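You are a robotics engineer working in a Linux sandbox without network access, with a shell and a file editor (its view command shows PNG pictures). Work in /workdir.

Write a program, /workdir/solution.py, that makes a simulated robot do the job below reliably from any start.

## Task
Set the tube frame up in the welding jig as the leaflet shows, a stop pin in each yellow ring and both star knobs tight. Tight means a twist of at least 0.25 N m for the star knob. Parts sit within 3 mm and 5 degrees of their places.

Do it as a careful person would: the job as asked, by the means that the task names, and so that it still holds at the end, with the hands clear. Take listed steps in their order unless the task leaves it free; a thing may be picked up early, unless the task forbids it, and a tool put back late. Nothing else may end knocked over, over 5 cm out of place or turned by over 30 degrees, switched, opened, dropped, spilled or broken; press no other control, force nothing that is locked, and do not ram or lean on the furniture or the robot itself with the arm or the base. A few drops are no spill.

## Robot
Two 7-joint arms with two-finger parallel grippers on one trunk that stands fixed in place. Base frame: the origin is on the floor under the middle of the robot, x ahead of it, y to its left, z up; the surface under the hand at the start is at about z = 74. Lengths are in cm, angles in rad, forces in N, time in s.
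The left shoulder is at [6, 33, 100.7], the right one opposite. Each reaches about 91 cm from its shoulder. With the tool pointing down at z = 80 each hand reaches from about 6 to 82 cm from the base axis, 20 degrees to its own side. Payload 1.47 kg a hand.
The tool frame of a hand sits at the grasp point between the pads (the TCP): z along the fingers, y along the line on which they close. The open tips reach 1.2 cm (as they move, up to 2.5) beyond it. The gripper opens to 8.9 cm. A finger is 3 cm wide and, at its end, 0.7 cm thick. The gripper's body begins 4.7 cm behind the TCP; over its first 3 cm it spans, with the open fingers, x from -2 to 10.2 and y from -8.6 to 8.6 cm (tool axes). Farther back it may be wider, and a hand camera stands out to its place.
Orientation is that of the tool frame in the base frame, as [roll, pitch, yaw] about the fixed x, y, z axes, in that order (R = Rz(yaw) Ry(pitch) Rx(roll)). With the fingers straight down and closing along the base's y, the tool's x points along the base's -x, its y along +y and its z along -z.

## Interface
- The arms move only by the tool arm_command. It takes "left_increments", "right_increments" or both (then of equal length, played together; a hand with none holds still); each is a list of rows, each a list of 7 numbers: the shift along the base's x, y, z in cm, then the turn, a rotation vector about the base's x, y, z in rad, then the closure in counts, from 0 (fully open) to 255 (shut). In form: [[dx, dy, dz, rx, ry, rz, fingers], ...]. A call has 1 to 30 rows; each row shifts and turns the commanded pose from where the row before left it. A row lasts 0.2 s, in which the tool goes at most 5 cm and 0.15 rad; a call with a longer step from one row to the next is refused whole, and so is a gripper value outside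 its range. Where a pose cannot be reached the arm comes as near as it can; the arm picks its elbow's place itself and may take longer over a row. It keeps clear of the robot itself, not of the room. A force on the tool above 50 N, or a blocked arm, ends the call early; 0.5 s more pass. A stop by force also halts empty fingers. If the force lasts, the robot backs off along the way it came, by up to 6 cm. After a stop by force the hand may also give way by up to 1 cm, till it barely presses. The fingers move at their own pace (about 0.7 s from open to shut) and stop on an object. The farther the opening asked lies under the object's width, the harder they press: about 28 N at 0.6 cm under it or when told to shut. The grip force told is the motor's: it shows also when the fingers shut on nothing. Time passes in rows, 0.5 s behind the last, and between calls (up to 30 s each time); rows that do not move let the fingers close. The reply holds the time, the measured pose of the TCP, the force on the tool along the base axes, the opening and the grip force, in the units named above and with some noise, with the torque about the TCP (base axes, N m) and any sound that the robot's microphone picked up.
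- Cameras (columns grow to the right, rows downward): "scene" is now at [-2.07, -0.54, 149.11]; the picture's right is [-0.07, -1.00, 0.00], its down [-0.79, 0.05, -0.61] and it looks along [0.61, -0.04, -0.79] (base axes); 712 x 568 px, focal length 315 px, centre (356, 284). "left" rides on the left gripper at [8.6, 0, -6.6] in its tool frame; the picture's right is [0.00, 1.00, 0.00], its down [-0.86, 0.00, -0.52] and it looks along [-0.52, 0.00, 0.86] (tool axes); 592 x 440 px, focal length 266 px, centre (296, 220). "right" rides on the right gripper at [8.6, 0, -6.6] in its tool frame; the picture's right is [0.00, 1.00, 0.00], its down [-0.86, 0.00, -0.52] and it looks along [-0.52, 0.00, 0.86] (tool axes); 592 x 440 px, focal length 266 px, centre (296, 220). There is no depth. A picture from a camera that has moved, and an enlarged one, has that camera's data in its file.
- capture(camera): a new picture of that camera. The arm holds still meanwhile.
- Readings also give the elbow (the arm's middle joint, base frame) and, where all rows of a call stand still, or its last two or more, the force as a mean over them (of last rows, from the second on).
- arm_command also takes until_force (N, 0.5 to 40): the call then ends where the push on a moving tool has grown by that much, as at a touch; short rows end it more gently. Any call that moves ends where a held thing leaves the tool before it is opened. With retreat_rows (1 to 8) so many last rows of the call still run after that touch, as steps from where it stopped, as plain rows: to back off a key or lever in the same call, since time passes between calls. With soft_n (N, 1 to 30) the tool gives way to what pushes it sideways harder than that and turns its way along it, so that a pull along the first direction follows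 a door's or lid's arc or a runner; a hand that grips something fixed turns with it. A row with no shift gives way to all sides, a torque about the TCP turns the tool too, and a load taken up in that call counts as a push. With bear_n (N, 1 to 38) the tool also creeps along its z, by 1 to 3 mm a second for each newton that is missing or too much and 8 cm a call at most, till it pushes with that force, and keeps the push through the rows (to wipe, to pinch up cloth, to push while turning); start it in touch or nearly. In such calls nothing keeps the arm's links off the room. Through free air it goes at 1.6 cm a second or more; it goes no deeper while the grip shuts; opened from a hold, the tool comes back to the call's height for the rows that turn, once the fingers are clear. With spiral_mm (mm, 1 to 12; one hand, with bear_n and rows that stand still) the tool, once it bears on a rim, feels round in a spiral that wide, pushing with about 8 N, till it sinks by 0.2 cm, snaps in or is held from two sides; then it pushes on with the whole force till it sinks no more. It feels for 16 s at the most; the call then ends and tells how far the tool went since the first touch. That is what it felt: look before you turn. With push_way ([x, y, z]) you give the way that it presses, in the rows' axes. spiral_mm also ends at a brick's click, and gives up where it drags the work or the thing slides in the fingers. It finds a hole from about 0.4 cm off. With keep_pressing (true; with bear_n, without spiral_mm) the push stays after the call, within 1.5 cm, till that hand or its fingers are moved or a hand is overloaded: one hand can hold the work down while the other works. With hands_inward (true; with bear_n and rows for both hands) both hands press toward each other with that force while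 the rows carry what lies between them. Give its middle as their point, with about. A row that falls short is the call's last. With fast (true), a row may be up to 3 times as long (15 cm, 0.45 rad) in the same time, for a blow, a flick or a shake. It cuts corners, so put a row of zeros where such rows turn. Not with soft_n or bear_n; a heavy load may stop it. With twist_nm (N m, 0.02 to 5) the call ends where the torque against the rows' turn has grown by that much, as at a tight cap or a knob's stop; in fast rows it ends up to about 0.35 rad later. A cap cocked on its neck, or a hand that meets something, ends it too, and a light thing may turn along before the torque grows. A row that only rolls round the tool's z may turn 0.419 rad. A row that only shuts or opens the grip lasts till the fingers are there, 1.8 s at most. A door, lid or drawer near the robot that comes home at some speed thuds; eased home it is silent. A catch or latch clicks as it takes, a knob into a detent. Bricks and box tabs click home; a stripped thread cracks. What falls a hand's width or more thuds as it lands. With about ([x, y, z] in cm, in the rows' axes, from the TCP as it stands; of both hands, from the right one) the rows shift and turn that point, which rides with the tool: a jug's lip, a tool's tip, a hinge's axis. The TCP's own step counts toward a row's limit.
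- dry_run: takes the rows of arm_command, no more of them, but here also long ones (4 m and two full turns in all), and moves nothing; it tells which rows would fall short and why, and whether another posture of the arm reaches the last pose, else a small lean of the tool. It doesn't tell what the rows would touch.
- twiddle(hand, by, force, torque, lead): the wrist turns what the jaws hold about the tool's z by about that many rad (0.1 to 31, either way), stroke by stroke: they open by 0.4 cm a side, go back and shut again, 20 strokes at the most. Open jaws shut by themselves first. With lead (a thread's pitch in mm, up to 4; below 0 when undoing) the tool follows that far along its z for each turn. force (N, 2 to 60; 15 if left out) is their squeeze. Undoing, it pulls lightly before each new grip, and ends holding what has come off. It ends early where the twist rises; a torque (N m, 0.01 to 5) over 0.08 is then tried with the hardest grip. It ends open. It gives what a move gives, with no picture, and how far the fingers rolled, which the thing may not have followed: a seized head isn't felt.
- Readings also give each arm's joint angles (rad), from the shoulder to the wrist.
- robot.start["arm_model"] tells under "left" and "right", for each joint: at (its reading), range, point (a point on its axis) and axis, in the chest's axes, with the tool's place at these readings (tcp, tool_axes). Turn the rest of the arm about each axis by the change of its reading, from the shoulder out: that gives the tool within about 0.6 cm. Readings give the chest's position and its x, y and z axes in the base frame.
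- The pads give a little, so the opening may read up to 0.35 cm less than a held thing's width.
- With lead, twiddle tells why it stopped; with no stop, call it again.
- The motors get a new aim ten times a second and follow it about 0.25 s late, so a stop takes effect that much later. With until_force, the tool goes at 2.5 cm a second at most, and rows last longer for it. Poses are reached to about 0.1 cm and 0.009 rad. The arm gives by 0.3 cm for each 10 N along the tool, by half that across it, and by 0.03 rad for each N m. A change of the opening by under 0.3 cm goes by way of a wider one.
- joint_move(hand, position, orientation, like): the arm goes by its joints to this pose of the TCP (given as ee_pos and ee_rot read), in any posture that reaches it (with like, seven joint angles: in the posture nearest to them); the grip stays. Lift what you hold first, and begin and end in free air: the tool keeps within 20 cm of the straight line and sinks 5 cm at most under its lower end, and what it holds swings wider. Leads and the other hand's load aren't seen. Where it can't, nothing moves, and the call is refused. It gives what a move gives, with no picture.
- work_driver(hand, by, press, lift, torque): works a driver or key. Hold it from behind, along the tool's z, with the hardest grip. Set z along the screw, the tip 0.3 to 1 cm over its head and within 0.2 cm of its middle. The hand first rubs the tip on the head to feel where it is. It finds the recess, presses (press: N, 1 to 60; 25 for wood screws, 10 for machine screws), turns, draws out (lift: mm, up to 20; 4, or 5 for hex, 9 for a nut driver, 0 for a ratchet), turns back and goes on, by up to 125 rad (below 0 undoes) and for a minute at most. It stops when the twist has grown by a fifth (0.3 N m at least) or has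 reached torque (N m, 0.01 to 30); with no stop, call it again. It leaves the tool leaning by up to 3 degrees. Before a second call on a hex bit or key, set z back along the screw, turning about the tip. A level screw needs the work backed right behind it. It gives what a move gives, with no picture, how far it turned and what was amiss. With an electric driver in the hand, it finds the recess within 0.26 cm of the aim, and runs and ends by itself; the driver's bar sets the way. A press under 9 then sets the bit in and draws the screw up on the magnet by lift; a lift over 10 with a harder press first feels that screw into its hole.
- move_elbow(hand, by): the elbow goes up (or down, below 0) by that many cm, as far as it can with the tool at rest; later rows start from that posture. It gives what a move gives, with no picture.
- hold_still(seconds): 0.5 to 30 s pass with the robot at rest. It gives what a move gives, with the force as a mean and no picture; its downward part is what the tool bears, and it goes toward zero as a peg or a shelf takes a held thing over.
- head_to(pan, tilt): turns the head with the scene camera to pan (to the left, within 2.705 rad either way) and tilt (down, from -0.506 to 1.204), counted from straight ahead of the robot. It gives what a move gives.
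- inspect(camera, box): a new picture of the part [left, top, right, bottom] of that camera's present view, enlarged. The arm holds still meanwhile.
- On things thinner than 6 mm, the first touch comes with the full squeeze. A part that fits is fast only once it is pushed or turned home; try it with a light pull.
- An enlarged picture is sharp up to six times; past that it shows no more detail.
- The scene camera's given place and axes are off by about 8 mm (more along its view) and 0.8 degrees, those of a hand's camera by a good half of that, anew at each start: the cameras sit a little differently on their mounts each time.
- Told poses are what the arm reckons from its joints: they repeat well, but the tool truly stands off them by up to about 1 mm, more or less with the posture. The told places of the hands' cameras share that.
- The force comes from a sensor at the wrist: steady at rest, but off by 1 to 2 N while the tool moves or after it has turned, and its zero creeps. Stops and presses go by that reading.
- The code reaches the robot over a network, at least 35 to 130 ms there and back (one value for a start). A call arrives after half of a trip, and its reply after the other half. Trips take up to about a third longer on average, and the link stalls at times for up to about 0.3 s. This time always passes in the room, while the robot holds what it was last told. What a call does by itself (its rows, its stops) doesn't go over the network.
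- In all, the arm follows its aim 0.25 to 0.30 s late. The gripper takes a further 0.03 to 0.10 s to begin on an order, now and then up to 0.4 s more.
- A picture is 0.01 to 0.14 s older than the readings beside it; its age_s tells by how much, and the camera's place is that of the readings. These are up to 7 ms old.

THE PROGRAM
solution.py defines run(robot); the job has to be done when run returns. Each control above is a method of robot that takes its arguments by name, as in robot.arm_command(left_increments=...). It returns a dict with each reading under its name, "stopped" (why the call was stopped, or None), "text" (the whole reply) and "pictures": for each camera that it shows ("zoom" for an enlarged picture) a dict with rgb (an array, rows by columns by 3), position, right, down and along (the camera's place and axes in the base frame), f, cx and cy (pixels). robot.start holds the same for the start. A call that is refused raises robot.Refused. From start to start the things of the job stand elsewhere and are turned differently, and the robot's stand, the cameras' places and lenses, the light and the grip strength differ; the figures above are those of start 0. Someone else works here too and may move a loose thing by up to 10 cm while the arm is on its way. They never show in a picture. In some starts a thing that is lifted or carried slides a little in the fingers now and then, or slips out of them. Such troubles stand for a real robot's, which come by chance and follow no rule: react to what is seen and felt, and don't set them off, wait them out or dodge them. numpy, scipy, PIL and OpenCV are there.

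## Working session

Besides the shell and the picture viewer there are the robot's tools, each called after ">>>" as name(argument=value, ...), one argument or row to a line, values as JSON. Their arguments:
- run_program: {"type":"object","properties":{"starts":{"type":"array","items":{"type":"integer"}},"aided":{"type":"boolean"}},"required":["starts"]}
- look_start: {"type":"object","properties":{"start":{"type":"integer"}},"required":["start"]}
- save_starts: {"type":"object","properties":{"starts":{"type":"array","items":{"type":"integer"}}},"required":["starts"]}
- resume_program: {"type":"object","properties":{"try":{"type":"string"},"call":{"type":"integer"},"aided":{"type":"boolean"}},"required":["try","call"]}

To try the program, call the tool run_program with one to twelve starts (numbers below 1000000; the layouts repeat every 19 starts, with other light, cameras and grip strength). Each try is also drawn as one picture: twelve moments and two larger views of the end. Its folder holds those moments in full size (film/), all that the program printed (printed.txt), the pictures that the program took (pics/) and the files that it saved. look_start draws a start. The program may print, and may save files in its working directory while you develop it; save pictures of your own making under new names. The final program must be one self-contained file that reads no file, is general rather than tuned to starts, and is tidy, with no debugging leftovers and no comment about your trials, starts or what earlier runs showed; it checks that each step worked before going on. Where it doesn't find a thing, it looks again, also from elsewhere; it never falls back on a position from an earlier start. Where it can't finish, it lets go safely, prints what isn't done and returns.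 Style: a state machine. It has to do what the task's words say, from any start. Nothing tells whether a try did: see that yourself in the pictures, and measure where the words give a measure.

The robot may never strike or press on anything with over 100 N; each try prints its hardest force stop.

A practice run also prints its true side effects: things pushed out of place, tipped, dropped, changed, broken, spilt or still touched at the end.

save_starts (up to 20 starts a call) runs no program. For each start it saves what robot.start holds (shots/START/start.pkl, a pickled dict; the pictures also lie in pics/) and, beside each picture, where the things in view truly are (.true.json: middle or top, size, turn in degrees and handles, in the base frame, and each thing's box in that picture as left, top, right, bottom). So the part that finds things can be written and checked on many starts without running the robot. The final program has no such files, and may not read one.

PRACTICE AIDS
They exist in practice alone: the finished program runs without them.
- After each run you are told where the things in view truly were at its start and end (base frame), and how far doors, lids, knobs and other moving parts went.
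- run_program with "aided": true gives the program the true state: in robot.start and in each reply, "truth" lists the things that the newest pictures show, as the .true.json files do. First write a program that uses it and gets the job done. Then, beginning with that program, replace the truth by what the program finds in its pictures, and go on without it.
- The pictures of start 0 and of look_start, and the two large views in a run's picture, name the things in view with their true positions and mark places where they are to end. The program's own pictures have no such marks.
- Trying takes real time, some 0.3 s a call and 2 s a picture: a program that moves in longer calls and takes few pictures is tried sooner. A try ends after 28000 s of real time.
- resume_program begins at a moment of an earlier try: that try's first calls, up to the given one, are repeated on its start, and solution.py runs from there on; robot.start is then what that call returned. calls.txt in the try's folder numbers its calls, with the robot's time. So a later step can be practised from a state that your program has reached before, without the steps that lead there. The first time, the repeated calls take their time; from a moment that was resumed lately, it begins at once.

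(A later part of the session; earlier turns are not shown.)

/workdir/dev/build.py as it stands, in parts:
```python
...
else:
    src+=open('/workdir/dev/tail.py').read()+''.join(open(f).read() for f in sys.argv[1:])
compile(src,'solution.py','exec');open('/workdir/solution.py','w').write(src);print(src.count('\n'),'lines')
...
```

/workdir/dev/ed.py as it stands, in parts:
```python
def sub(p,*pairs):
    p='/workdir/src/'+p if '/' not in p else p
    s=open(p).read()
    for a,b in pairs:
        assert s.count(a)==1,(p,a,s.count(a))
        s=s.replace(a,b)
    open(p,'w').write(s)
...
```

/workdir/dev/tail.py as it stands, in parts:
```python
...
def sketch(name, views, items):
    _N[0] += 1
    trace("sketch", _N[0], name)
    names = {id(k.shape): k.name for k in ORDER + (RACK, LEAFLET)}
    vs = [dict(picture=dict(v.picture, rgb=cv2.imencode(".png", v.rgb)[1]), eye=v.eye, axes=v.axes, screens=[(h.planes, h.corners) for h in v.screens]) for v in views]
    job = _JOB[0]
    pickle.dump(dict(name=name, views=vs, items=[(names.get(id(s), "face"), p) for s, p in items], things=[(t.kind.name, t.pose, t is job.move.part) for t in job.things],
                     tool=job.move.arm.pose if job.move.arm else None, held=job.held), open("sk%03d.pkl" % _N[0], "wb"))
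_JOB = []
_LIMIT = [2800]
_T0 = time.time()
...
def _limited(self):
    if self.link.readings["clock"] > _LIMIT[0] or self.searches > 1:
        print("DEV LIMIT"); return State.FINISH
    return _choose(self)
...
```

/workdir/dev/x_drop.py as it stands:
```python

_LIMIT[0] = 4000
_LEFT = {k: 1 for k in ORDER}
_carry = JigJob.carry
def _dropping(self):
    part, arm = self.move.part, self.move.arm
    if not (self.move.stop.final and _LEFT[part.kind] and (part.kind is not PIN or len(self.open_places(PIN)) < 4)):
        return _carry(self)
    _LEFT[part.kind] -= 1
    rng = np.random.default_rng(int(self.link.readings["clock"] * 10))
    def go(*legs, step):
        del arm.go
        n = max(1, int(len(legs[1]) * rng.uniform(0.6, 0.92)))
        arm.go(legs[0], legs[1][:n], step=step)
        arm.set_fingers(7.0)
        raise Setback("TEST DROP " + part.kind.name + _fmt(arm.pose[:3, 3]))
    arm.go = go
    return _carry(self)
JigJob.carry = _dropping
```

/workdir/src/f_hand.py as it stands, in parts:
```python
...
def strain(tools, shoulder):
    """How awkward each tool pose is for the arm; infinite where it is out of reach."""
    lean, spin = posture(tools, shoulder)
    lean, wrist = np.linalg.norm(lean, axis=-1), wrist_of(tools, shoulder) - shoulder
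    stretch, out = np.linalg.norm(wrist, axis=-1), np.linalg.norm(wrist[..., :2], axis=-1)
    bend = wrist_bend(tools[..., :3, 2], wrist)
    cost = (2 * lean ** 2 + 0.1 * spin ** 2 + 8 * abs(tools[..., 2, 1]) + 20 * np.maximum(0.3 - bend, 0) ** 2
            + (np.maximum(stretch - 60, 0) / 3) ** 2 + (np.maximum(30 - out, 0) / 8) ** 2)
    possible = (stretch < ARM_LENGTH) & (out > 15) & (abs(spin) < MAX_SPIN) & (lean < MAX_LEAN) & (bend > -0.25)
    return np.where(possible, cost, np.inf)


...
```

```bash
cd /workdir && sed -n 300,540p src/i_job.py
```

```text
        views = self.views_of(part, arm) if raised else [arm.look(points)]
        if not lies_square(part.kind, part.pose):
            pivot = pose_at(part.pose[:3, 3])
            asides = np.array([nudged(pivot, np.r_[Z, spin * tool[:3, 2]]) @ inverse(pivot) @ arm.pose
                               for spin in (0.8, -0.8)])
            costs = np.minimum(crowding(asides, arm.opening, terrain, arm.shoulder), 9) + arm.strain(asides)
            if costs.min() < np.inf:
                arm.travel(asides[costs.argmin()], terrain, land=False)
                views.append(arm.look(points))
        return views

    def grip(self):
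        move, part, arm = self.move, self.move.part, self.move.arm
        above = drawn_back(move.pick, 4.5)
        self.surveyed = False
        trace("grip", move.cost, move.openings, (inverse(part.pose) @ move.pick)[:3, 3], move.pick[:3, 2], move.put[:3, 2])
        arm.opening = move.openings[0]
        arm.travel(above, self.terrain())
        arm.settle(above)
        if arm.feel([move.pick], 6.0) > 0.3:
            arm.shunned.append(move.pick)
            raise Setback(f"the fingers met something on the way down to the {part.kind.name}")
        width = arm.set_fingers(0.0)
        trace("width", width, arm.reading("ft_force"), twist_between(move.pick, arm.pose) * [1, 1, 1, 57, 57, 57])
        across = between_pads(carry(inverse(move.pick) @ part.pose, part.kind.shape.points))[:, 1]
        if abs(width - np.ptp(across)) > (0.3 if move.stop else 0.6):
            arm.set_fingers(move.openings[0])
            raise Setback(f"the fingers shut to {width:.1f} cm, which is not the {part.kind.name}")
        self.held = inverse(arm.pose) @ part.pose
        self.held[1, 3] = (inverse(move.pick) @ part.pose)[1, 3]
        arm.go([above], step=1.5)
        self.check_hold()
        if move.stop is None:
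            return State.RECOVER
        self.seat = shifted(move.put @ inverse(move.pick) @ part.pose, -move.stop.drop * Z)
        return State.CARRY

    def holding(self):
        return self.held is not None and self.move.arm.reading("width") > 0.7

    def check_hold(self):
        if not self.holding():
            raise Setback(f"the {self.move.part.kind.name} is no longer in the fingers")

    def carry(self):
        part, arm = self.move.part, self.move.arm
        load = carry(self.held, part.kind.shape.points[::2])
        arm.travel(shifted(self.seat, self.move.stop.hover * Z) @ inverse(self.held), self.terrain(part), load)
        self.check_hold()
        return State.LOWER

    # Fitting

    def views_of(self, part, arm):
        """The part from the hand and from the head, both tied to the jig where it shows."""
        points = carry(part.pose, part.kind.shape.points)
        view = arm.look(np.r_[points, points * (1, 1, 0)], 5.0)
        if (abs(part.pose[:2, 3]) < (14, 22)).all():
            view = arm.sight_jig(view, part.pose[:3, 3] * (1, 1, 0), self.solids())
        return [view, self.head.look(points, 2.0, arm)]

    def measure_hold(self):
        """See how the part sits in the fingers."""
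        part, arm = self.move.part, self.move.arm
        shape, part.pose = part.kind.shape, arm.pose @ self.held
        views = self.views_of(part, arm)
        pose, (side, closing, ahead) = arm.pose @ self.held, arm.pose[:3, :3].T
        matches = []
        for slide, swing, handicap in ((0.25, 0.1, 0.0), (1.0, 0.3, 0.03), (1.5, 1.0, 0.06)):
            turns = [swing / shape.radius * closing, 0.1 / max(shape.radius, 5) * Z]
            turns += [0.3 * pose[:3, 2]] * (part.kind is KNOB)
            match = fit(shape, pose, views, freedoms([slide * side, 0.2 * closing, slide * ahead], turns), self.solids(part))
            matches.append((match.support - handicap, match))
            trace("hold", (twist_between(pose, match.pose).reshape(2, 3) @ arm.pose[:3, :3]).ravel() * [1, 1, 1, 57, 57, 57], match.support, match.ends, match.seen)
        match = max(matches, key=lambda entry: entry[0])[1]
        sketch("hold", views, [(shape, match.pose), (PLATE_FACE, np.eye(4))])
        if not match.beats(0.3):
            raise Setback(f"cannot see how the {part.kind.name} sits in the fingers")
        part.pose, self.held = match.pose, inverse(arm.pose) @ match.pose

    def align(self, aside):
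        """Bring the part over its seat, so far aside; gives the tool poses that set it down there and in the seat."""
        part, arm = self.move.part, self.move.arm
        for _ in range(3):
            self.measure_hold()
            if self.move.stop.final or part.kind is PIN:
                self.seat = part.nearest_alike(self.seat)
            home = self.seat @ inverse(self.held)
            entry = shifted(home, aside * self.seat[:3, 1])
            hover = shifted(entry, self.move.stop.hover * Z)
            change = np.hypot(*(hover - arm.pose)[:2, 3]) + 10 * angle_between(hover, arm.pose)
            if crowding(hover[None], GRASPS[part.kind].width, self.terrain(part), arm.shoulder)[0] == np.inf:
                raise Setback(f"the {part.kind.name} has turned too far in the fingers")
            arm.settle(hover)
            if change < 0.8:
                break
        return entry, home

    def lower(self):
        """Set the part down by feel; if it stops short, look again and then feel round for its seat."""
        move, arm, kind = self.move, self.move.arm, self.move.part.kind
        aside, *heights = LEAD_IN.get(kind, (0,)) if move.stop.final else (0,)
        opened = hand_model(move.openings[1])
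        for attempt, share in enumerate((1, 0, 1, 0.4)):
            entry, home = self.align(share * aside)
            hand = carry(home, np.r_[arm.model.fingers, opened.fingers, opened.body])
            stay = (self.terrain(move.part).height(hand) - hand[:, 2]).max() + (-0.15 if move.stop.topples else 0.15)
            stay = np.clip(stay, -0.2, move.stop.drop + 0.4)
            way = [shifted(pose, height * Z) for pose, height in zip((entry, home), heights)]
            arm.feel(way + [shifted(home, stay * Z)], 8.0 if kind is LONG else 5.0, step=0.3)
            self.check_hold()
            low_enough = home[2, 3] + max(stay, 0) + 0.4
            trace("lowered", kind.name, attempt, "stay", stay, arm.reading("ft_force"), twist_between(home, arm.pose) * [1, 1, 1, 57, 57, 57])
            if arm.pose[2, 3] > low_enough and attempt and not aside:
                arm.follow([arm.pose] * 3, bear_n=9, spiral_mm=3 + attempt, push_way=[0, 0, -1])
                self.check_hold()
                trace("spiral left", twist_between(home, arm.pose))
            if arm.pose[2, 3] <= low_enough or not move.stop.final:
                return State.RELEASE
            arm.go([shifted(arm.pose, Z * (home[2, 3] + move.stop.hover - arm.pose[2, 3]))], step=1.5)
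        if kind in (LONG, SHORT, CROSS):
            self.doubted = [t for tube in (SHORT, LONG) for t in self.things if t.kind is tube and t.placed]
        raise Setback(f"the {kind.name} does not go into its place")

    def release(self):
        """Let go, lift the hand and see where the part has come to rest."""
        part, arm, stop, kind = self.move.part, self.move.arm, self.move.stop, self.move.part.kind
        part.pose, self.held = arm.pose @ self.held, None
        arm.set_fingers(self.move.openings[1])
        if stop.topples:
            arm.go([shifted(arm.pose, 2.0 * unit(stop.fall * (1, 1, 0)) + 0.3 * Z)], step=0.4)
        arm.go([drawn_back(arm.pose, 5.0)], step=1.5)
        part.pose = part.nearest_alike(stop.rest)
        if not stop.final:
            self.used_stops.append(stop)
            return State.CHOOSE
        self.used_stops = []
        views = self.views_of(part, arm)
        moves = np.r_[resting_moves(kind, part.pose, 0.1 if kind is PIN else 0.4), freedoms([0.6 * Z])]
        match = fit(kind.shape, part.pose, views, moves, self.solids(part))
        trace("rests", kind.name, twist_between(part.pose, match.pose) * [1, 1, 1, 57, 57, 57], match.support, match.seen)
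        sketch("rests", views, [(kind.shape, match.pose)])
        if match.support < POSSIBLE:
            self.things.remove(part)
            raise Setback(f"the {kind.name} does not show in its place")
        part.pose = match.pose
        return State.CHOOSE

    def shove(self):
        """Push a part that cannot be gripped where it lies to where it can."""
        move, arm = self.move, self.move.arm
        before = move.part.pose
        if not self.examine():
            return State.CHOOSE
        start, end = (shifted(pose, (move.part.pose - before)[:3, 3] * (1, 1, 0)) for pose in (move.pick, move.put))
        self.surveyed = False
        arm.opening = move.openings[0]
        arm.travel(shifted(start, 4.5 * Z), self.terrain())
        if arm.feel([start], 6.0) > 0.3 or arm.feel([end], 14.0) > 1.0:
            arm.shunned.append(start)
        arm.go([shifted(arm.pose, 0.5 * unit((start - end)[:3, 3]))], step=1.5)
        arm.go([shifted(arm.pose, 8.0 * Z)])
        return State.SURVEY

    def tighten(self):
        knob = self.slack_knobs()[0]
        place = knob.nearest_place
        arm = min(self.arms, key=lambda arm: np.linalg.norm(place[:3, 3] - arm.shoulder))
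        self.moves += 1
        self.surveyed = False
        self.clear_away(but=arm)
        flats = heading(knob.pose[:3, 0]) + np.pi / 2
        outward = heading(place[:3, 3] - arm.shoulder)
        tool = pose_at((*place[:2, 3], knob.pose[2, 3] + finger_tip(GRASPS[KNOB].width) - 0.9),
                       tool_axes(outward + wrap(flats - outward, np.pi / 5)))
        arm.opening = 6.5
        arm.travel(shifted(tool, 4.0 * Z), self.terrain())
        self.views_of(knob, arm)
        arm.settle(shifted(tool, 4.0 * Z))
        if arm.feel([tool], 6.0) > 0.3:
            raise Setback("the fingers met something on the way down to the star knob")
        for _ in range(6):
            reply = self.link.call("twiddle", hand=arm.name, by=25.0, force=20.0, torque=KNOB_TORQUE, lead=1.25)
            trace("twiddle", reply["stopped"], reply.get("fingers rolled"), arm.pose[:3, 3], arm.reading("torque"))
            if "rose to the torque" in (reply["stopped"] or ""):
                knob.tight = True
                break
        arm.go([shifted(arm.pose, 5.0 * Z)], step=1.5)
        arm.travel(shifted(tool, 4.0 * Z), self.terrain())
        knob.pose = knob.nearest_alike(place)
        views = self.views_of(knob, arm)
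        match = knob_on_stud(place, views, self.solids(knob))
        trace("tightened", twist_between(knob.pose, match.pose), match.support)
        sketch("tight", views, [(KNOB.shape, match.pose)])
        knob.pose = match.pose
        knob.tight = knob.tight and match.support > 0.35 and apart(match.pose, place) < 0.4
        if not knob.tight:
            raise Setback("the star knob is not screwed down")
        return State.CHOOSE

    # Ending

    def recover(self):
        """Put down whatever is held, lift the hands clear and start again from a fresh look."""
        if self.holding():
            self.put_aside()
        self.held = None
        for arm in self.arms:
            if not arm.parked:
                if arm.opening < arm.reading("width") - 0.3:
                    arm.set_fingers(arm.reading("width") + 0.8)
                arm.rise(14.0)
        return State.SURVEY if self.calibrated else State.CALIBRATE

    def put_aside(self):
        """Lower the held part onto the free bench, or where it is if the arm doesn't get there."""
        part, arm = self.move.part, self.move.arm
        shape, terrain = part.kind.shape, self.terrain(part)
        arm.rise(arm.pose[2, 3] + 4.0)
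        rotation, tools = (arm.pose @ self.held)[:3, :3], []
        if part.kind in SLENDER:
            rotation = turn_between(rotation[:, 0], unit(rotation[:, 0] * (1, 1, 0))) @ rotation
        for turned in products(spins(Z, 8), [rotation]):
            spot = free_spot(shape.points[::7] @ turned.T, terrain, self.arms)
            if spot is not None:
                tools.append(pose_at(spot + Z * (shape.drop(turned) + 4.0), turned) @ inverse(self.held))
        if tools:
            with contextlib.suppress(Setback):
                load = carry(self.held, 1.2 * shape.points[::2]) + 2 * Z
                arm.travel(min(tools, key=arm.strain), terrain, load, land=False)
        if self.holding():
            lowest = carry(arm.pose @ self.held, shape.points)[:, 2].min()
            arm.feel([shifted(arm.pose, Z * (TABLE - 1.0 - lowest))], 8.0)

    def finish(self):
        self.clear_away()
        return State.END


def run(robot):
    JigJob(robot).run()
```

```bash
cd /workdir && cat dev/ed.py dev/tv.sh dev/t_sv.py dev/lib.py dev/t_find.py dev/t_plan.py dev/par.sh; ls runs | tail -30; df -h /workdir | tail -1; ls shots | head -50; grep -h "^short" runs/01[56]_*/trace.txt
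```

```text
def sub(p,*pairs):
    p='/workdir/src/'+p if '/' not in p else p
    s=open(p).read()
    for a,b in pairs:
        assert s.count(a)==1,(p,a,s.count(a))
        s=s.replace(a,b)
    open(p,'w').write(s)
def swap(p,start,end,new):
    """replace from the line holding start up to (not including) the line holding end"""
    p='/workdir/src/'+p
    s=open(p).read();assert s.count(start)==1,(start,s.count(start))
    i=s.index(start);j=s.index(end,i+1) if end else len(s)
    open(p,'w').write(s[:i]+new+s[j:])
#!/bin/bash
# dev/tv.sh run [from-pattern] : compact trace
f=$(ls -d /workdir/runs/*$1 | tail -1)/trace.txt
awk -v p="${2:-.}" '$0~p{on=1} on' $f | grep -v -E "^(travel|joints|settled|== (CHOOSE|APPROACH|GRIP|CARRY|LOWER|RELEASE|RECOVER)|KEYS|kept|jig|calibrate|width)" | sed -e 's/stopped stopped in row/stop/; s/the commanded pose.*got//; s/the force on the tool changed by as much as was asked;/force/; s/0\.00/0/g; s/-0\([] ]\)/0\1/g' | cut -c1-${W:-200}
"""redo surveys: run:n[:m] (placed things taken from sketch m, default n-1)"""
from lib import *
cv2.setNumThreads(1)
ims=[]
for a in sys.argv[1:]:
    r,n,*m=a.split(':');d=load_sketch(r,int(n));v=d['views'][0];t0=time.time()
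    placed=[t for t in load_sketch(r,int(m[0]) if m else int(n)-1)['others'] if t.placed] if int(n)>1 else []
    kept=[p for p in placed if still_shows(p,v,solids_of(t for t in placed if t is not p))]
    F=Search(v,kept).find({k:max(len(k.places),1)-sum(t.kind is k for t in kept) for k in (LEAFLET,RACK,LONG,SHORT,CROSS,CLAMP,KNOB,PIN)})
    print(a,'%.0fs'%(time.time()-t0),len(F)+len(kept),'lost',[(t.kind.name,t.pose[:3,3],t in kept) for t in placed if t not in kept or not t.placed])
    for f in F:
        if f.support<.5 or not lies_square(f.kind,f.pose) or (f.kind in ORDER and f.pose[2,3]>0):
            print('   ',f.kind.name,f.pose[:3,3],f.pose[:3,0],f.pose[:3,2],'%.2f'%f.support)
            ims.append(label(draw(v,[(f.kind.shape,f.pose)],(f.pose[:3,3],f.kind.shape.radius+2),360),a+' %.2f'%f.support))
mont(ims,'pics/m.png',4,360)
import glob,sys,pickle,time
sys.path.insert(0,'/workdir/dev')
for _f in sorted(glob.glob('/workdir/src/*.py')):
    exec(compile(open(_f).read(),_f,'exec'))
from mont import mont
from meas import ortho
np.set_printoptions(precision=2,suppress=True,linewidth=170)
def draw(view,items,crop=None,size=400,gain=1.0):
    """items: (shape,pose[,colour]); crop: (point, radius cm)"""
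    if crop is None: k=1;o=np.zeros(2);im=view.rgb.copy()
    else:
        c=view.project(np.array(crop[0],float));r=crop[1]*view.scale(np.array(crop[0],float));k=size/2/r;o=c-r
        im=cv2.warpAffine(view.rgb,np.array([[k,0,-k*o[0]],[0,k,-k*o[1]]]),(size,size),flags=cv2.INTER_CUBIC)
    if gain!=1: im=(255*(im/255.)**(1/gain)).astype(np.uint8)
    for it in items:
        p,t,w=it[0].outline(it[1],view.eye);sh=view.shows(p)
        for q in (view.project(p[sh])-o)*k: cv2.circle(im,(int(q[0]*16),int(q[1]*16)),10,it[2] if len(it)>2 else (0,255,0),-1,cv2.LINE_AA,4)
    return im
def label(im,t):
    for i,l in enumerate(t.split('\n')): cv2.putText(im,l,(2,12+13*i),0,.42,(255,255,0),1)
    return im
def survey(s):
    cal=pickle.load(open('data/cal.pkl','rb'))[s]
    L=pickle.load(open(f'data/survey{s}.pkl','rb'));truth=L.pop()
    py=round((cal['scene'][1][1,3]+.47)/5)*5-.47
    for t in truth: t['p']=np.array(t['centre'])-[61.5,py,77.25]
    return {c:[View(l[2],cal[c][0],inverse(cal[c][1])) for l in L if l[0]==c] for c in('scene','left','right')},cal,truth
def pano(s):
    V,cal,T=survey(s)
    v0=V['scene'][0]
    c=v0.project(np.array([[x,y,-3.2] for x in(-40,42) for y in(-64,64)]));lo=np.maximum(c.min(0),0).astype(int);hi=np.minimum(c.max(0),v0.size).astype(int)
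    p0=dict(v0.picture);p0.update(rgb=p0['rgb'][lo[1]:hi[1],lo[0]:hi[0]],cx=p0['cx']-lo[0],cy=p0['cy']-lo[1])
    return View(stitched([p0]+[v.picture for v in V['scene'][1:]]),cal['scene'][0],inverse(cal['scene'][1])),V,cal,T
def trace(*a): pass
def sketch(*a): pass
KN={k.name:k for k in ORDER+(RACK,LEAFLET)}
def load_sketch(run,n):
    d=pickle.load(open(sorted(glob.glob(f'/workdir/runs/*{run}'))[-1]+'/sk%03d.pkl'%n,'rb'));vs=[]
    for e in d['views']:
        v=View(dict(e['picture'],rgb=cv2.imdecode(e['picture']['rgb'],1)),screens=[Hull(*h) for h in e['screens']]);v.eye,v.axes=e['eye'],e['axes'];vs.append(v)
    d['views']=vs;d['items']=[(KN[n].shape if n in KN else PLATE_FACE,p) for n,p in d['items']]
    d['others']=[Thing(KN[n],p) for n,p,me in d['things'] if not me];d['part']=next((Thing(KN[n],p) for n,p,me in d['things'] if me),None)
    return d
from lib import *
cv2.setNumThreads(1)
for s in map(int,sys.argv[1:]):
    v,V,cal,T=pano(s);t0=time.time()
    S=Search(v,[]);txt='%d:'%s;out=[]
    for k,n in ((LEAFLET,1),(RACK,1),(KNOB,2),(CLAMP,2),(LONG,2),(SHORT,2),(CROSS,1),(PIN,11)):
        t1=time.time();F=S.find(k,n);txt+=' %s(%.0fs)'%(k.name[:5],time.time()-t1);out+=F[:10]
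        for i,f in enumerate(F):
            txt+=' %s%.2f'%('|'*(i==10),f.support)
            if k in(PIN,LONG,SHORT,CLAMP):
                c=carry(f.pose,[0,0,-.1*(k is PIN)]);t=min((t for t in T if t['name'][:4]==k.name[:4]),key=lambda t:np.linalg.norm(t['p']-c));d=np.linalg.norm(t['p']-c);tl=np.degrees(np.arccos(np.clip(f.pose[2,2],-1,1)))
                if d>(1 if k is not PIN else .7) or abs(tl-t['tilt'])>10: txt+='[%s%.0f,%.0f,%.0f d%.1f T%d/%d]'%('!'*(i<10),*c,d,tl,t['tilt'])
    txt=txt[:3]+txt[txt.index(' stop'):]+' MISSED '+str([(t['p'].round(1).tolist(),t['tilt']) for t in T if t['name']=='stop pin' and min(np.linalg.norm(f.pose[:3,3]-t['p']) for f in F)>1.5])
    print(txt,'%.0fs'%(time.time()-t0),__import__('resource').getrusage(0).ru_maxrss//1000,flush=True)
    pickle.dump([(t.kind.name,t.pose,t.support) for t in out],open(f'data/found{s}.pkl','wb'))
from lib import *
cv2.setNumThreads(1)
KN={k.name:k for k in ORDER+(RACK,LEAFLET)}
cal=pickle.load(open('data/cal.pkl','rb'))
class A:
    def __init__(s,n,pl): s.name=n;s.shoulder=carry(inverse(pl),[6,33 if n=='L' else -33,100.7]);s.parked=False;s.midline=-pl[1,3]
    def strain(s,t): return strain(t,s.shoulder)
for s in map(int,sys.argv[1:]):
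    th=[Thing(KN[n],P,su) for n,P,su in pickle.load(open(f'data/found{s}.pkl','rb'))]
    arms=[A(n,cal[s]['scene'][1]) for n in 'LR'];txt='%d:'%s;t0=time.time()
    for k in ORDER:
        parts=[t for t in th if t.kind is k];pls=list(k.places);txt+=' '+k.name[:5].upper()
        for _ in range(25):
            if not parts: break
            m=Planner(th,arms).next_move(parts,pls)
            if not np.isfinite(m.cost):
                t1=time.time();sh=Planner(th,arms).shove(parts[0],pls)
                if np.isfinite(sh.cost):
                    d=sh.put[:3,3]-sh.pick[:3,3];txt+=' SHOVE%.0f %s %s %s %.0fs'%(sh.cost,sh.pick[:3,3],sh.pick[:3,2],d,time.time()-t1);parts[0].pose=shifted(parts[0].pose,d-unit(d));continue
            if not np.isfinite(m.cost): txt+=' !!STUCK'+str([(p.pose[:3,3].round(1).tolist(),p.pose[:3,2].round(2).tolist()) for p in parts]);break
            ln=lambda T:np.degrees(np.arccos(min(1,-T[2,2])))
            if m.cost>3.5: txt+=' %s%.0f%s'%(m.arm.name,m.cost,'' if m.stop.final else '*')+('(%d>%d)'%(ln(m.pick)+.1,ln(m.put)+.1) if ln(m.pick)+ln(m.put)>1 else '')
            g=m.stop.rest
            if m.stop.final:
                i=int(np.argmin([apart(g,p) for p in pls]));g=pls.pop(i);parts.remove(m.part)
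            m.part.pose=g
    print(txt,'%.0fs'%(time.time()-t0),flush=True)
export OMP_NUM_THREADS=1 OPENBLAS_NUM_THREADS=1; (python3 $1 0 1 2 3 4 5 6 7 8 > /tmp/a.txt 2>&1 &  python3 $1 9 10 11 12 13 14 15 16 17 18 > /tmp/b.txt 2>&1; wait); cat /tmp/a.txt /tmp/b.txt
011_start16
011_start17
011_start18
012_start16
013_start12
013_start13
013_start14
013_start16
013_start17
013_start6
014_start13
014_start14
014_start16
014_start17
015_start0
015_start1
015_start10
015_start12
015_start2
015_start3
015_start4
015_start5
015_start6
015_start7
015_start8
015_start9
016_start11
016_start15
016_start18
016_start6
/dev/vda        252G  6.2G   76G   8% /
0
1
10
11
12
13
14
15
16
17
18
19
1909
2
28
3
4
5
6
7
8
9
short [-0.59 0.46 -0.83 0.01 0.02 0.01] [1.08 1.01 -0.48 1.26 -1.30 0.17 1.91]
short [0.05 0.13 0.75 -0.01 -0.00 -0.01] [0.95 0.17 -0.19 2.53 3.06 0.61 -3.06]
short [0.03 0.17 1.51 -0.01 0.00 -0.01] [0.96 0.14 -0.20 2.53 3.06 0.58 -3.06]
short [-7.52 -5.87 0.74 -0.01 -0.00 -0.14] [0.21 1.37 1.17 0.49 2.02 -1.56 -2.88]
short [-0.16 0.04 -1.25 -0.00 -0.01 0.01] [0.19 1.36 1.36 0.51 1.85 -1.64 -2.84]
short [-0.13 0.10 -2.01 -0.00 -0.01 -0.01] [0.21 1.33 1.34 0.48 1.87 -1.66 -2.86]
short [-0.07 -0.04 -3.14 -0.00 -0.01 0.00] [0.20 1.32 1.35 0.49 1.87 -1.67 -2.85]
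short [-0.09 -0.01 -3.23 -0.00 -0.00 -0.00] [0.20 1.29 1.31 0.51 1.92 -1.66 -2.85]
short [-0.08 0.07 -2.74 -0.00 -0.00 -0.00] [0.24 1.27 1.22 0.41 1.99 -1.67 -2.91]
short [-0.19 0.05 -2.60 0.00 -0.01 -0.00] [0.20 1.22 1.20 0.51 2.04 -1.66 -2.86]
short [-0.12 0.01 -2.49 -0.01 -0.01 0.00] [0.21 1.20 1.20 0.49 2.05 -1.67 -2.87]
short [-0.07 0.08 -2.50 -0.01 -0.01 -0.00] [0.23 1.17 1.11 0.46 2.13 -1.67 -2.90]
short [-0.09 -0.02 -3.36 -0.00 -0.01 0.00] [0.22 1.14 1.07 0.49 2.18 -1.66 -2.89]
short [-0.07 0.20 -2.61 -0.01 -0.01 0.01] [0.25 1.12 1.00 0.43 2.24 -1.67 -2.92]
short [-0.15 -0.05 -3.45 0.00 -0.00 0.00] [0.23 1.10 1.01 0.46 2.24 -1.67 -2.91]
short [-0.01 0.11 -3.53 0.00 -0.01 -0.00] [0.23 1.09 1.01 0.47 2.24 -1.67 -2.91]
short [-0.23 0.12 -2.65 -0.01 -0.01 0.00] [0.26 1.07 0.86 0.41 2.38 -1.67 -2.96]
short [-0.08 0.09 -3.45 -0.00 -0.00 0.00] [0.25 1.05 0.89 0.45 2.36 -1.67 -2.94]
short [-0.11 0.06 -3.53 -0.00 -0.00 -0.00] [0.24 1.04 0.90 0.45 2.36 -1.67 -2.94]
short [-0.15 0.02 -3.50 -0.00 -0.00 0.00] [0.24 1.02 0.89 0.47 2.36 -1.67 -2.93]
short [-0.14 0.05 -3.52 -0.00 -0.00 -0.00] [0.23 1.01 0.89 0.48 2.38 -1.67 -2.93]
short [-0.09 0.04 -3.53 -0.00 -0.00 0.00] [0.23 1.00 0.87 0.48 2.40 -1.67 -2.94]
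short [-0.14 0.07 -3.49 -0.00 -0.00 -0.00] [0.25 0.98 0.81 0.47 2.45 -1.67 -2.95]
short [-0.10 0.10 -3.60 -0.00 -0.00 0.00] [0.24 0.97 0.81 0.47 2.45 -1.67 -2.95]
short [-0.10 -0.03 -3.66 -0.00 -0.00 -0.00] [0.25 0.96 0.76 0.47 2.49 -1.67 -2.96]
short [-0.09 0.10 -3.60 -0.00 -0.00 -0.00] [0.25 0.95 0.76 0.47 2.50 -1.67 -2.96]
short [-0.14 0.01 -3.61 -0.00 -0.00 0.00] [0.26 0.94 0.71 0.47 2.54 -1.67 -2.97]
short [-0.11 0.01 -3.64 -0.00 -0.00 -0.00] [0.26 0.94 0.71 0.47 2.54 -1.67 -2.97]
short [-0.13 0.07 -3.58 -0.00 -0.00 -0.00] [0.27 0.92 0.66 0.47 2.58 -1.67 -2.98]
short [-0.09 0.07 -3.67 -0.00 -0.00 0.00] [0.26 0.92 0.66 0.47 2.59 -1.67 -2.98]
short [-0.99 -0.93 -0.71 -0.00 -0.05 0.01] [0.08 0.94 0.23 0.53 2.95 -1.64 -2.94]
short [-1.01 -0.83 -0.77 -0.00 -0.04 0.01] [0.08 0.94 0.23 0.53 2.95 -1.64 -2.94]
short [-1.01 -0.84 -0.77 -0.00 -0.04 0.01] [0.08 0.94 0.23 0.53 2.95 -1.64 -2.94]
short [-1.01 -0.84 -0.77 -0.00 -0.04 0.01] [0.08 0.94 0.23 0.53 2.95 -1.64 -2.94]
short [-1.01 -0.84 -0.77 -0.00 -0.04 0.01] [0.08 0.94 0.23 0.53 2.95 -1.64 -2.94]
short [-1.01 -0.84 -0.77 -0.00 -0.04 0.01] [0.08 0.94 0.23 0.53 2.95 -1.64 -2.94]
short [-1.01 -0.84 -0.77 -0.00 -0.04 0.01] [0.08 0.94 0.23 0.53 2.95 -1.64 -2.94]
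short [-1.01 -0.84 -0.77 -0.00 -0.04 0.01] [0.08 0.94 0.23 0.53 2.95 -1.64 -2.94]
short [-1.01 -0.84 -0.77 -0.00 -0.04 0.01] [0.08 0.94 0.23 0.53 2.95 -1.64 -2.94]
short [-1.01 -0.84 -0.77 -0.00 -0.04 0.01] [0.08 0.94 0.23 0.53 2.95 -1.64 -2.94]
short [-1.01 -0.84 -0.77 -0.00 -0.04 0.01] [0.08 0.94 0.23 0.53 2.95 -1.64 -2.94]
short [-1.01 -0.84 -0.77 -0.00 -0.04 0.01] [0.08 0.94 0.23 0.53 2.95 -1.64 -2.94]
short [-1.01 -0.84 -0.77 -0.00 -0.04 0.01] [0.08 0.94 0.23 0.53 2.95 -1.64 -2.94]
short [-1.01 -0.84 -0.77 -0.00 -0.04 0.01] [0.08 0.94 0.23 0.53 2.95 -1.64 -2.94]
short [-1.01 -0.84 -0.77 -0.00 -0.04 0.01] [0.08 0.94 0.23 0.53 2.95 -1.64 -2.94]
short [-1.01 -0.84 -0.77 -0.00 -0.04 0.01] [0.08 0.94 0.23 0.53 2.95 -1.64 -2.94]
short [-1.01 -0.84 -0.77 -0.00 -0.04 0.01] [0.08 0.94 0.23 0.53 2.95 -1.64 -2.94]
short [-1.01 -0.84 -0.77 -0.00 -0.04 0.01] [0.08 0.94 0.23 0.53 2.95 -1.64 -2.94]
short [-1.01 -0.84 -0.77 -0.00 -0.04 0.01] [0.08 0.94 0.23 0.53 2.95 -1.64 -2.94]
short [-1.01 -0.84 -0.77 -0.00 -0.04 0.01] [0.08 0.94 0.23 0.53 2.95 -1.64 -2.94]
short [-1.01 -0.84 -0.77 -0.00 -0.04 0.01] [0.08 0.94 0.23 0.53 2.95 -1.64 -2.94]
short [-1.01 -0.84 -0.77 -0.00 -0.04 0.01] [0.08 0.94 0.23 0.53 2.95 -1.64 -2.94]
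short [-1.01 -0.84 -0.77 -0.00 -0.04 0.01] [0.08 0.94 0.23 0.53 2.95 -1.64 -2.94]
short [-1.01 -0.84 -0.77 -0.00 -0.04 0.01] [0.08 0.94 0.23 0.53 2.95 -1.64 -2.94]
short [-1.01 -0.84 -0.77 -0.00 -0.04 0.01] [0.08 0.94 0.23 0.53 2.95 -1.64 -2.94]
short [-1.01 -0.84 -0.77 -0.00 -0.04 0.01] [0.08 0.94 0.23 0.53 2.95 -1.64 -2.94]
short [-1.01 -0.84 -0.77 -0.00 -0.04 0.01] [0.08 0.94 0.23 0.53 2.95 -1.64 -2.94]
short [-1.01 -0.84 -0.77 -0.00 -0.04 0.01] [0.08 0.94 0.23 0.53 2.95 -1.64 -2.94]
short [-1.01 -0.84 -0.77 -0.00 -0.04 0.01] [0.08 0.94 0.23 0.53 2.95 -1.64 -2.94]
short [-1.01 -0.84 -0.77 -0.00 -0.04 0.01] [0.08 0.94 0.23 0.53 2.95 -1.64 -2.94]
short [-1.01 -0.84 -0.77 -0.00 -0.04 0.01] [0.08 0.94 0.23 0.53 2.95 -1.64 -2.94]
short [-1.01 -0.84 -0.77 -0.00 -0.04 0.01] [0.08 0.94 0.23 0.53 2.95 -1.64 -2.94]
short [-1.01 -0.84 -0.77 -0.00 -0.04 0.01] [0.08 0.94 0.23 0.53 2.95 -1.64 -2.94]
short [-4.09 8.56 -10.69 0.10 -0.69 0.27] [0.31 0.04 -0.16 2.53 -0.66 -0.15 0.56]
short [-4.07 8.51 -10.66 0.10 -0.70 0.27] [0.50 0.05 -0.36 2.51 -0.78 -0.16 0.67]
short [-4.05 8.56 -10.77 0.10 -0.69 0.27] [0.35 0.05 -0.21 2.52 -0.73 -0.14 0.63]
short [-4.03 8.57 -10.67 0.10 -0.69 0.27] [0.34 0.04 -0.19 2.53 -0.66 -0.15 0.56]
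short [-4.04 8.58 -10.67 0.10 -0.69 0.28] [0.34 0.05 -0.21 2.52 -0.73 -0.16 0.62]
short [-4.03 8.55 -10.66 0.10 -0.69 0.27] [0.32 0.04 -0.16 2.54 -0.59 -0.15 0.50]
short [-4.01 8.52 -10.69 0.10 -0.69 0.27] [0.33 0.04 -0.18 2.52 -0.68 -0.15 0.57]
short [-4.03 8.47 -10.68 0.10 -0.69 0.26] [0.32 0.04 -0.15 2.54 -0.57 -0.15 0.49]
short [-4.07 8.60 -10.70 0.10 -0.69 0.27] [0.27 0.04 -0.10 2.54 -0.59 -0.15 0.50]
short [-4.10 8.52 -10.70 0.10 -0.69 0.27] [0.37 0.04 -0.23 2.52 -0.74 -0.15 0.63]
short [0.68 -0.68 -0.66 0.00 0.00 0.00] [1.21 0.77 0.20 1.62 -0.87 1.54 1.02]
short [0.08 0.38 -0.90 0.01 0.00 0.00] [0.12 0.66 0.53 1.75 -0.66 0.72 -2.16]
short [-0.13 -0.35 -0.62 -0.01 0.00 0.00] [0.34 0.94 0.10 1.08 -0.00 1.31 0.42]
```

```bash
cd /workdir && python3 - <<'E'
import sys;sys.path.insert(0,'dev')
from ed import *
sub('f_hand.py',("""            + (np.maximum(stretch - 60, 0) / 3) ** 2 + (np.maximum(30 - out, 0) / 8) ** 2)""",
"""            + (np.maximum(stretch - 60, 0) / 3) ** 2 + (np.maximum(30 - out, 0) / 8) ** 2
            + (np.maximum(20 - wrist[..., 0], 0) / 3) ** 2)"""))
sub('dev/tail.py',("or self.searches > 1:","or self.searches > 1 or self.setbacks > _LIMIT[1]:"),("_LIMIT = [2800]","_LIMIT = [2800, 13]"))
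sub('dev/x_drop.py',("_LIMIT[0] = 4000","_LIMIT[:] = 4000, 19"))
sub('i_job.py',("""* [1, 1, 1, 57, 57, 57], match.support, match.seen)
        sketch("rests\"""","""* [1, 1, 1, 57, 57, 57], match.support, match.ends, match.seen)
        sketch("rests\""""))
E
python3 dev/build.py
```

```text
2149 lines
ATTR? capture 2142
```

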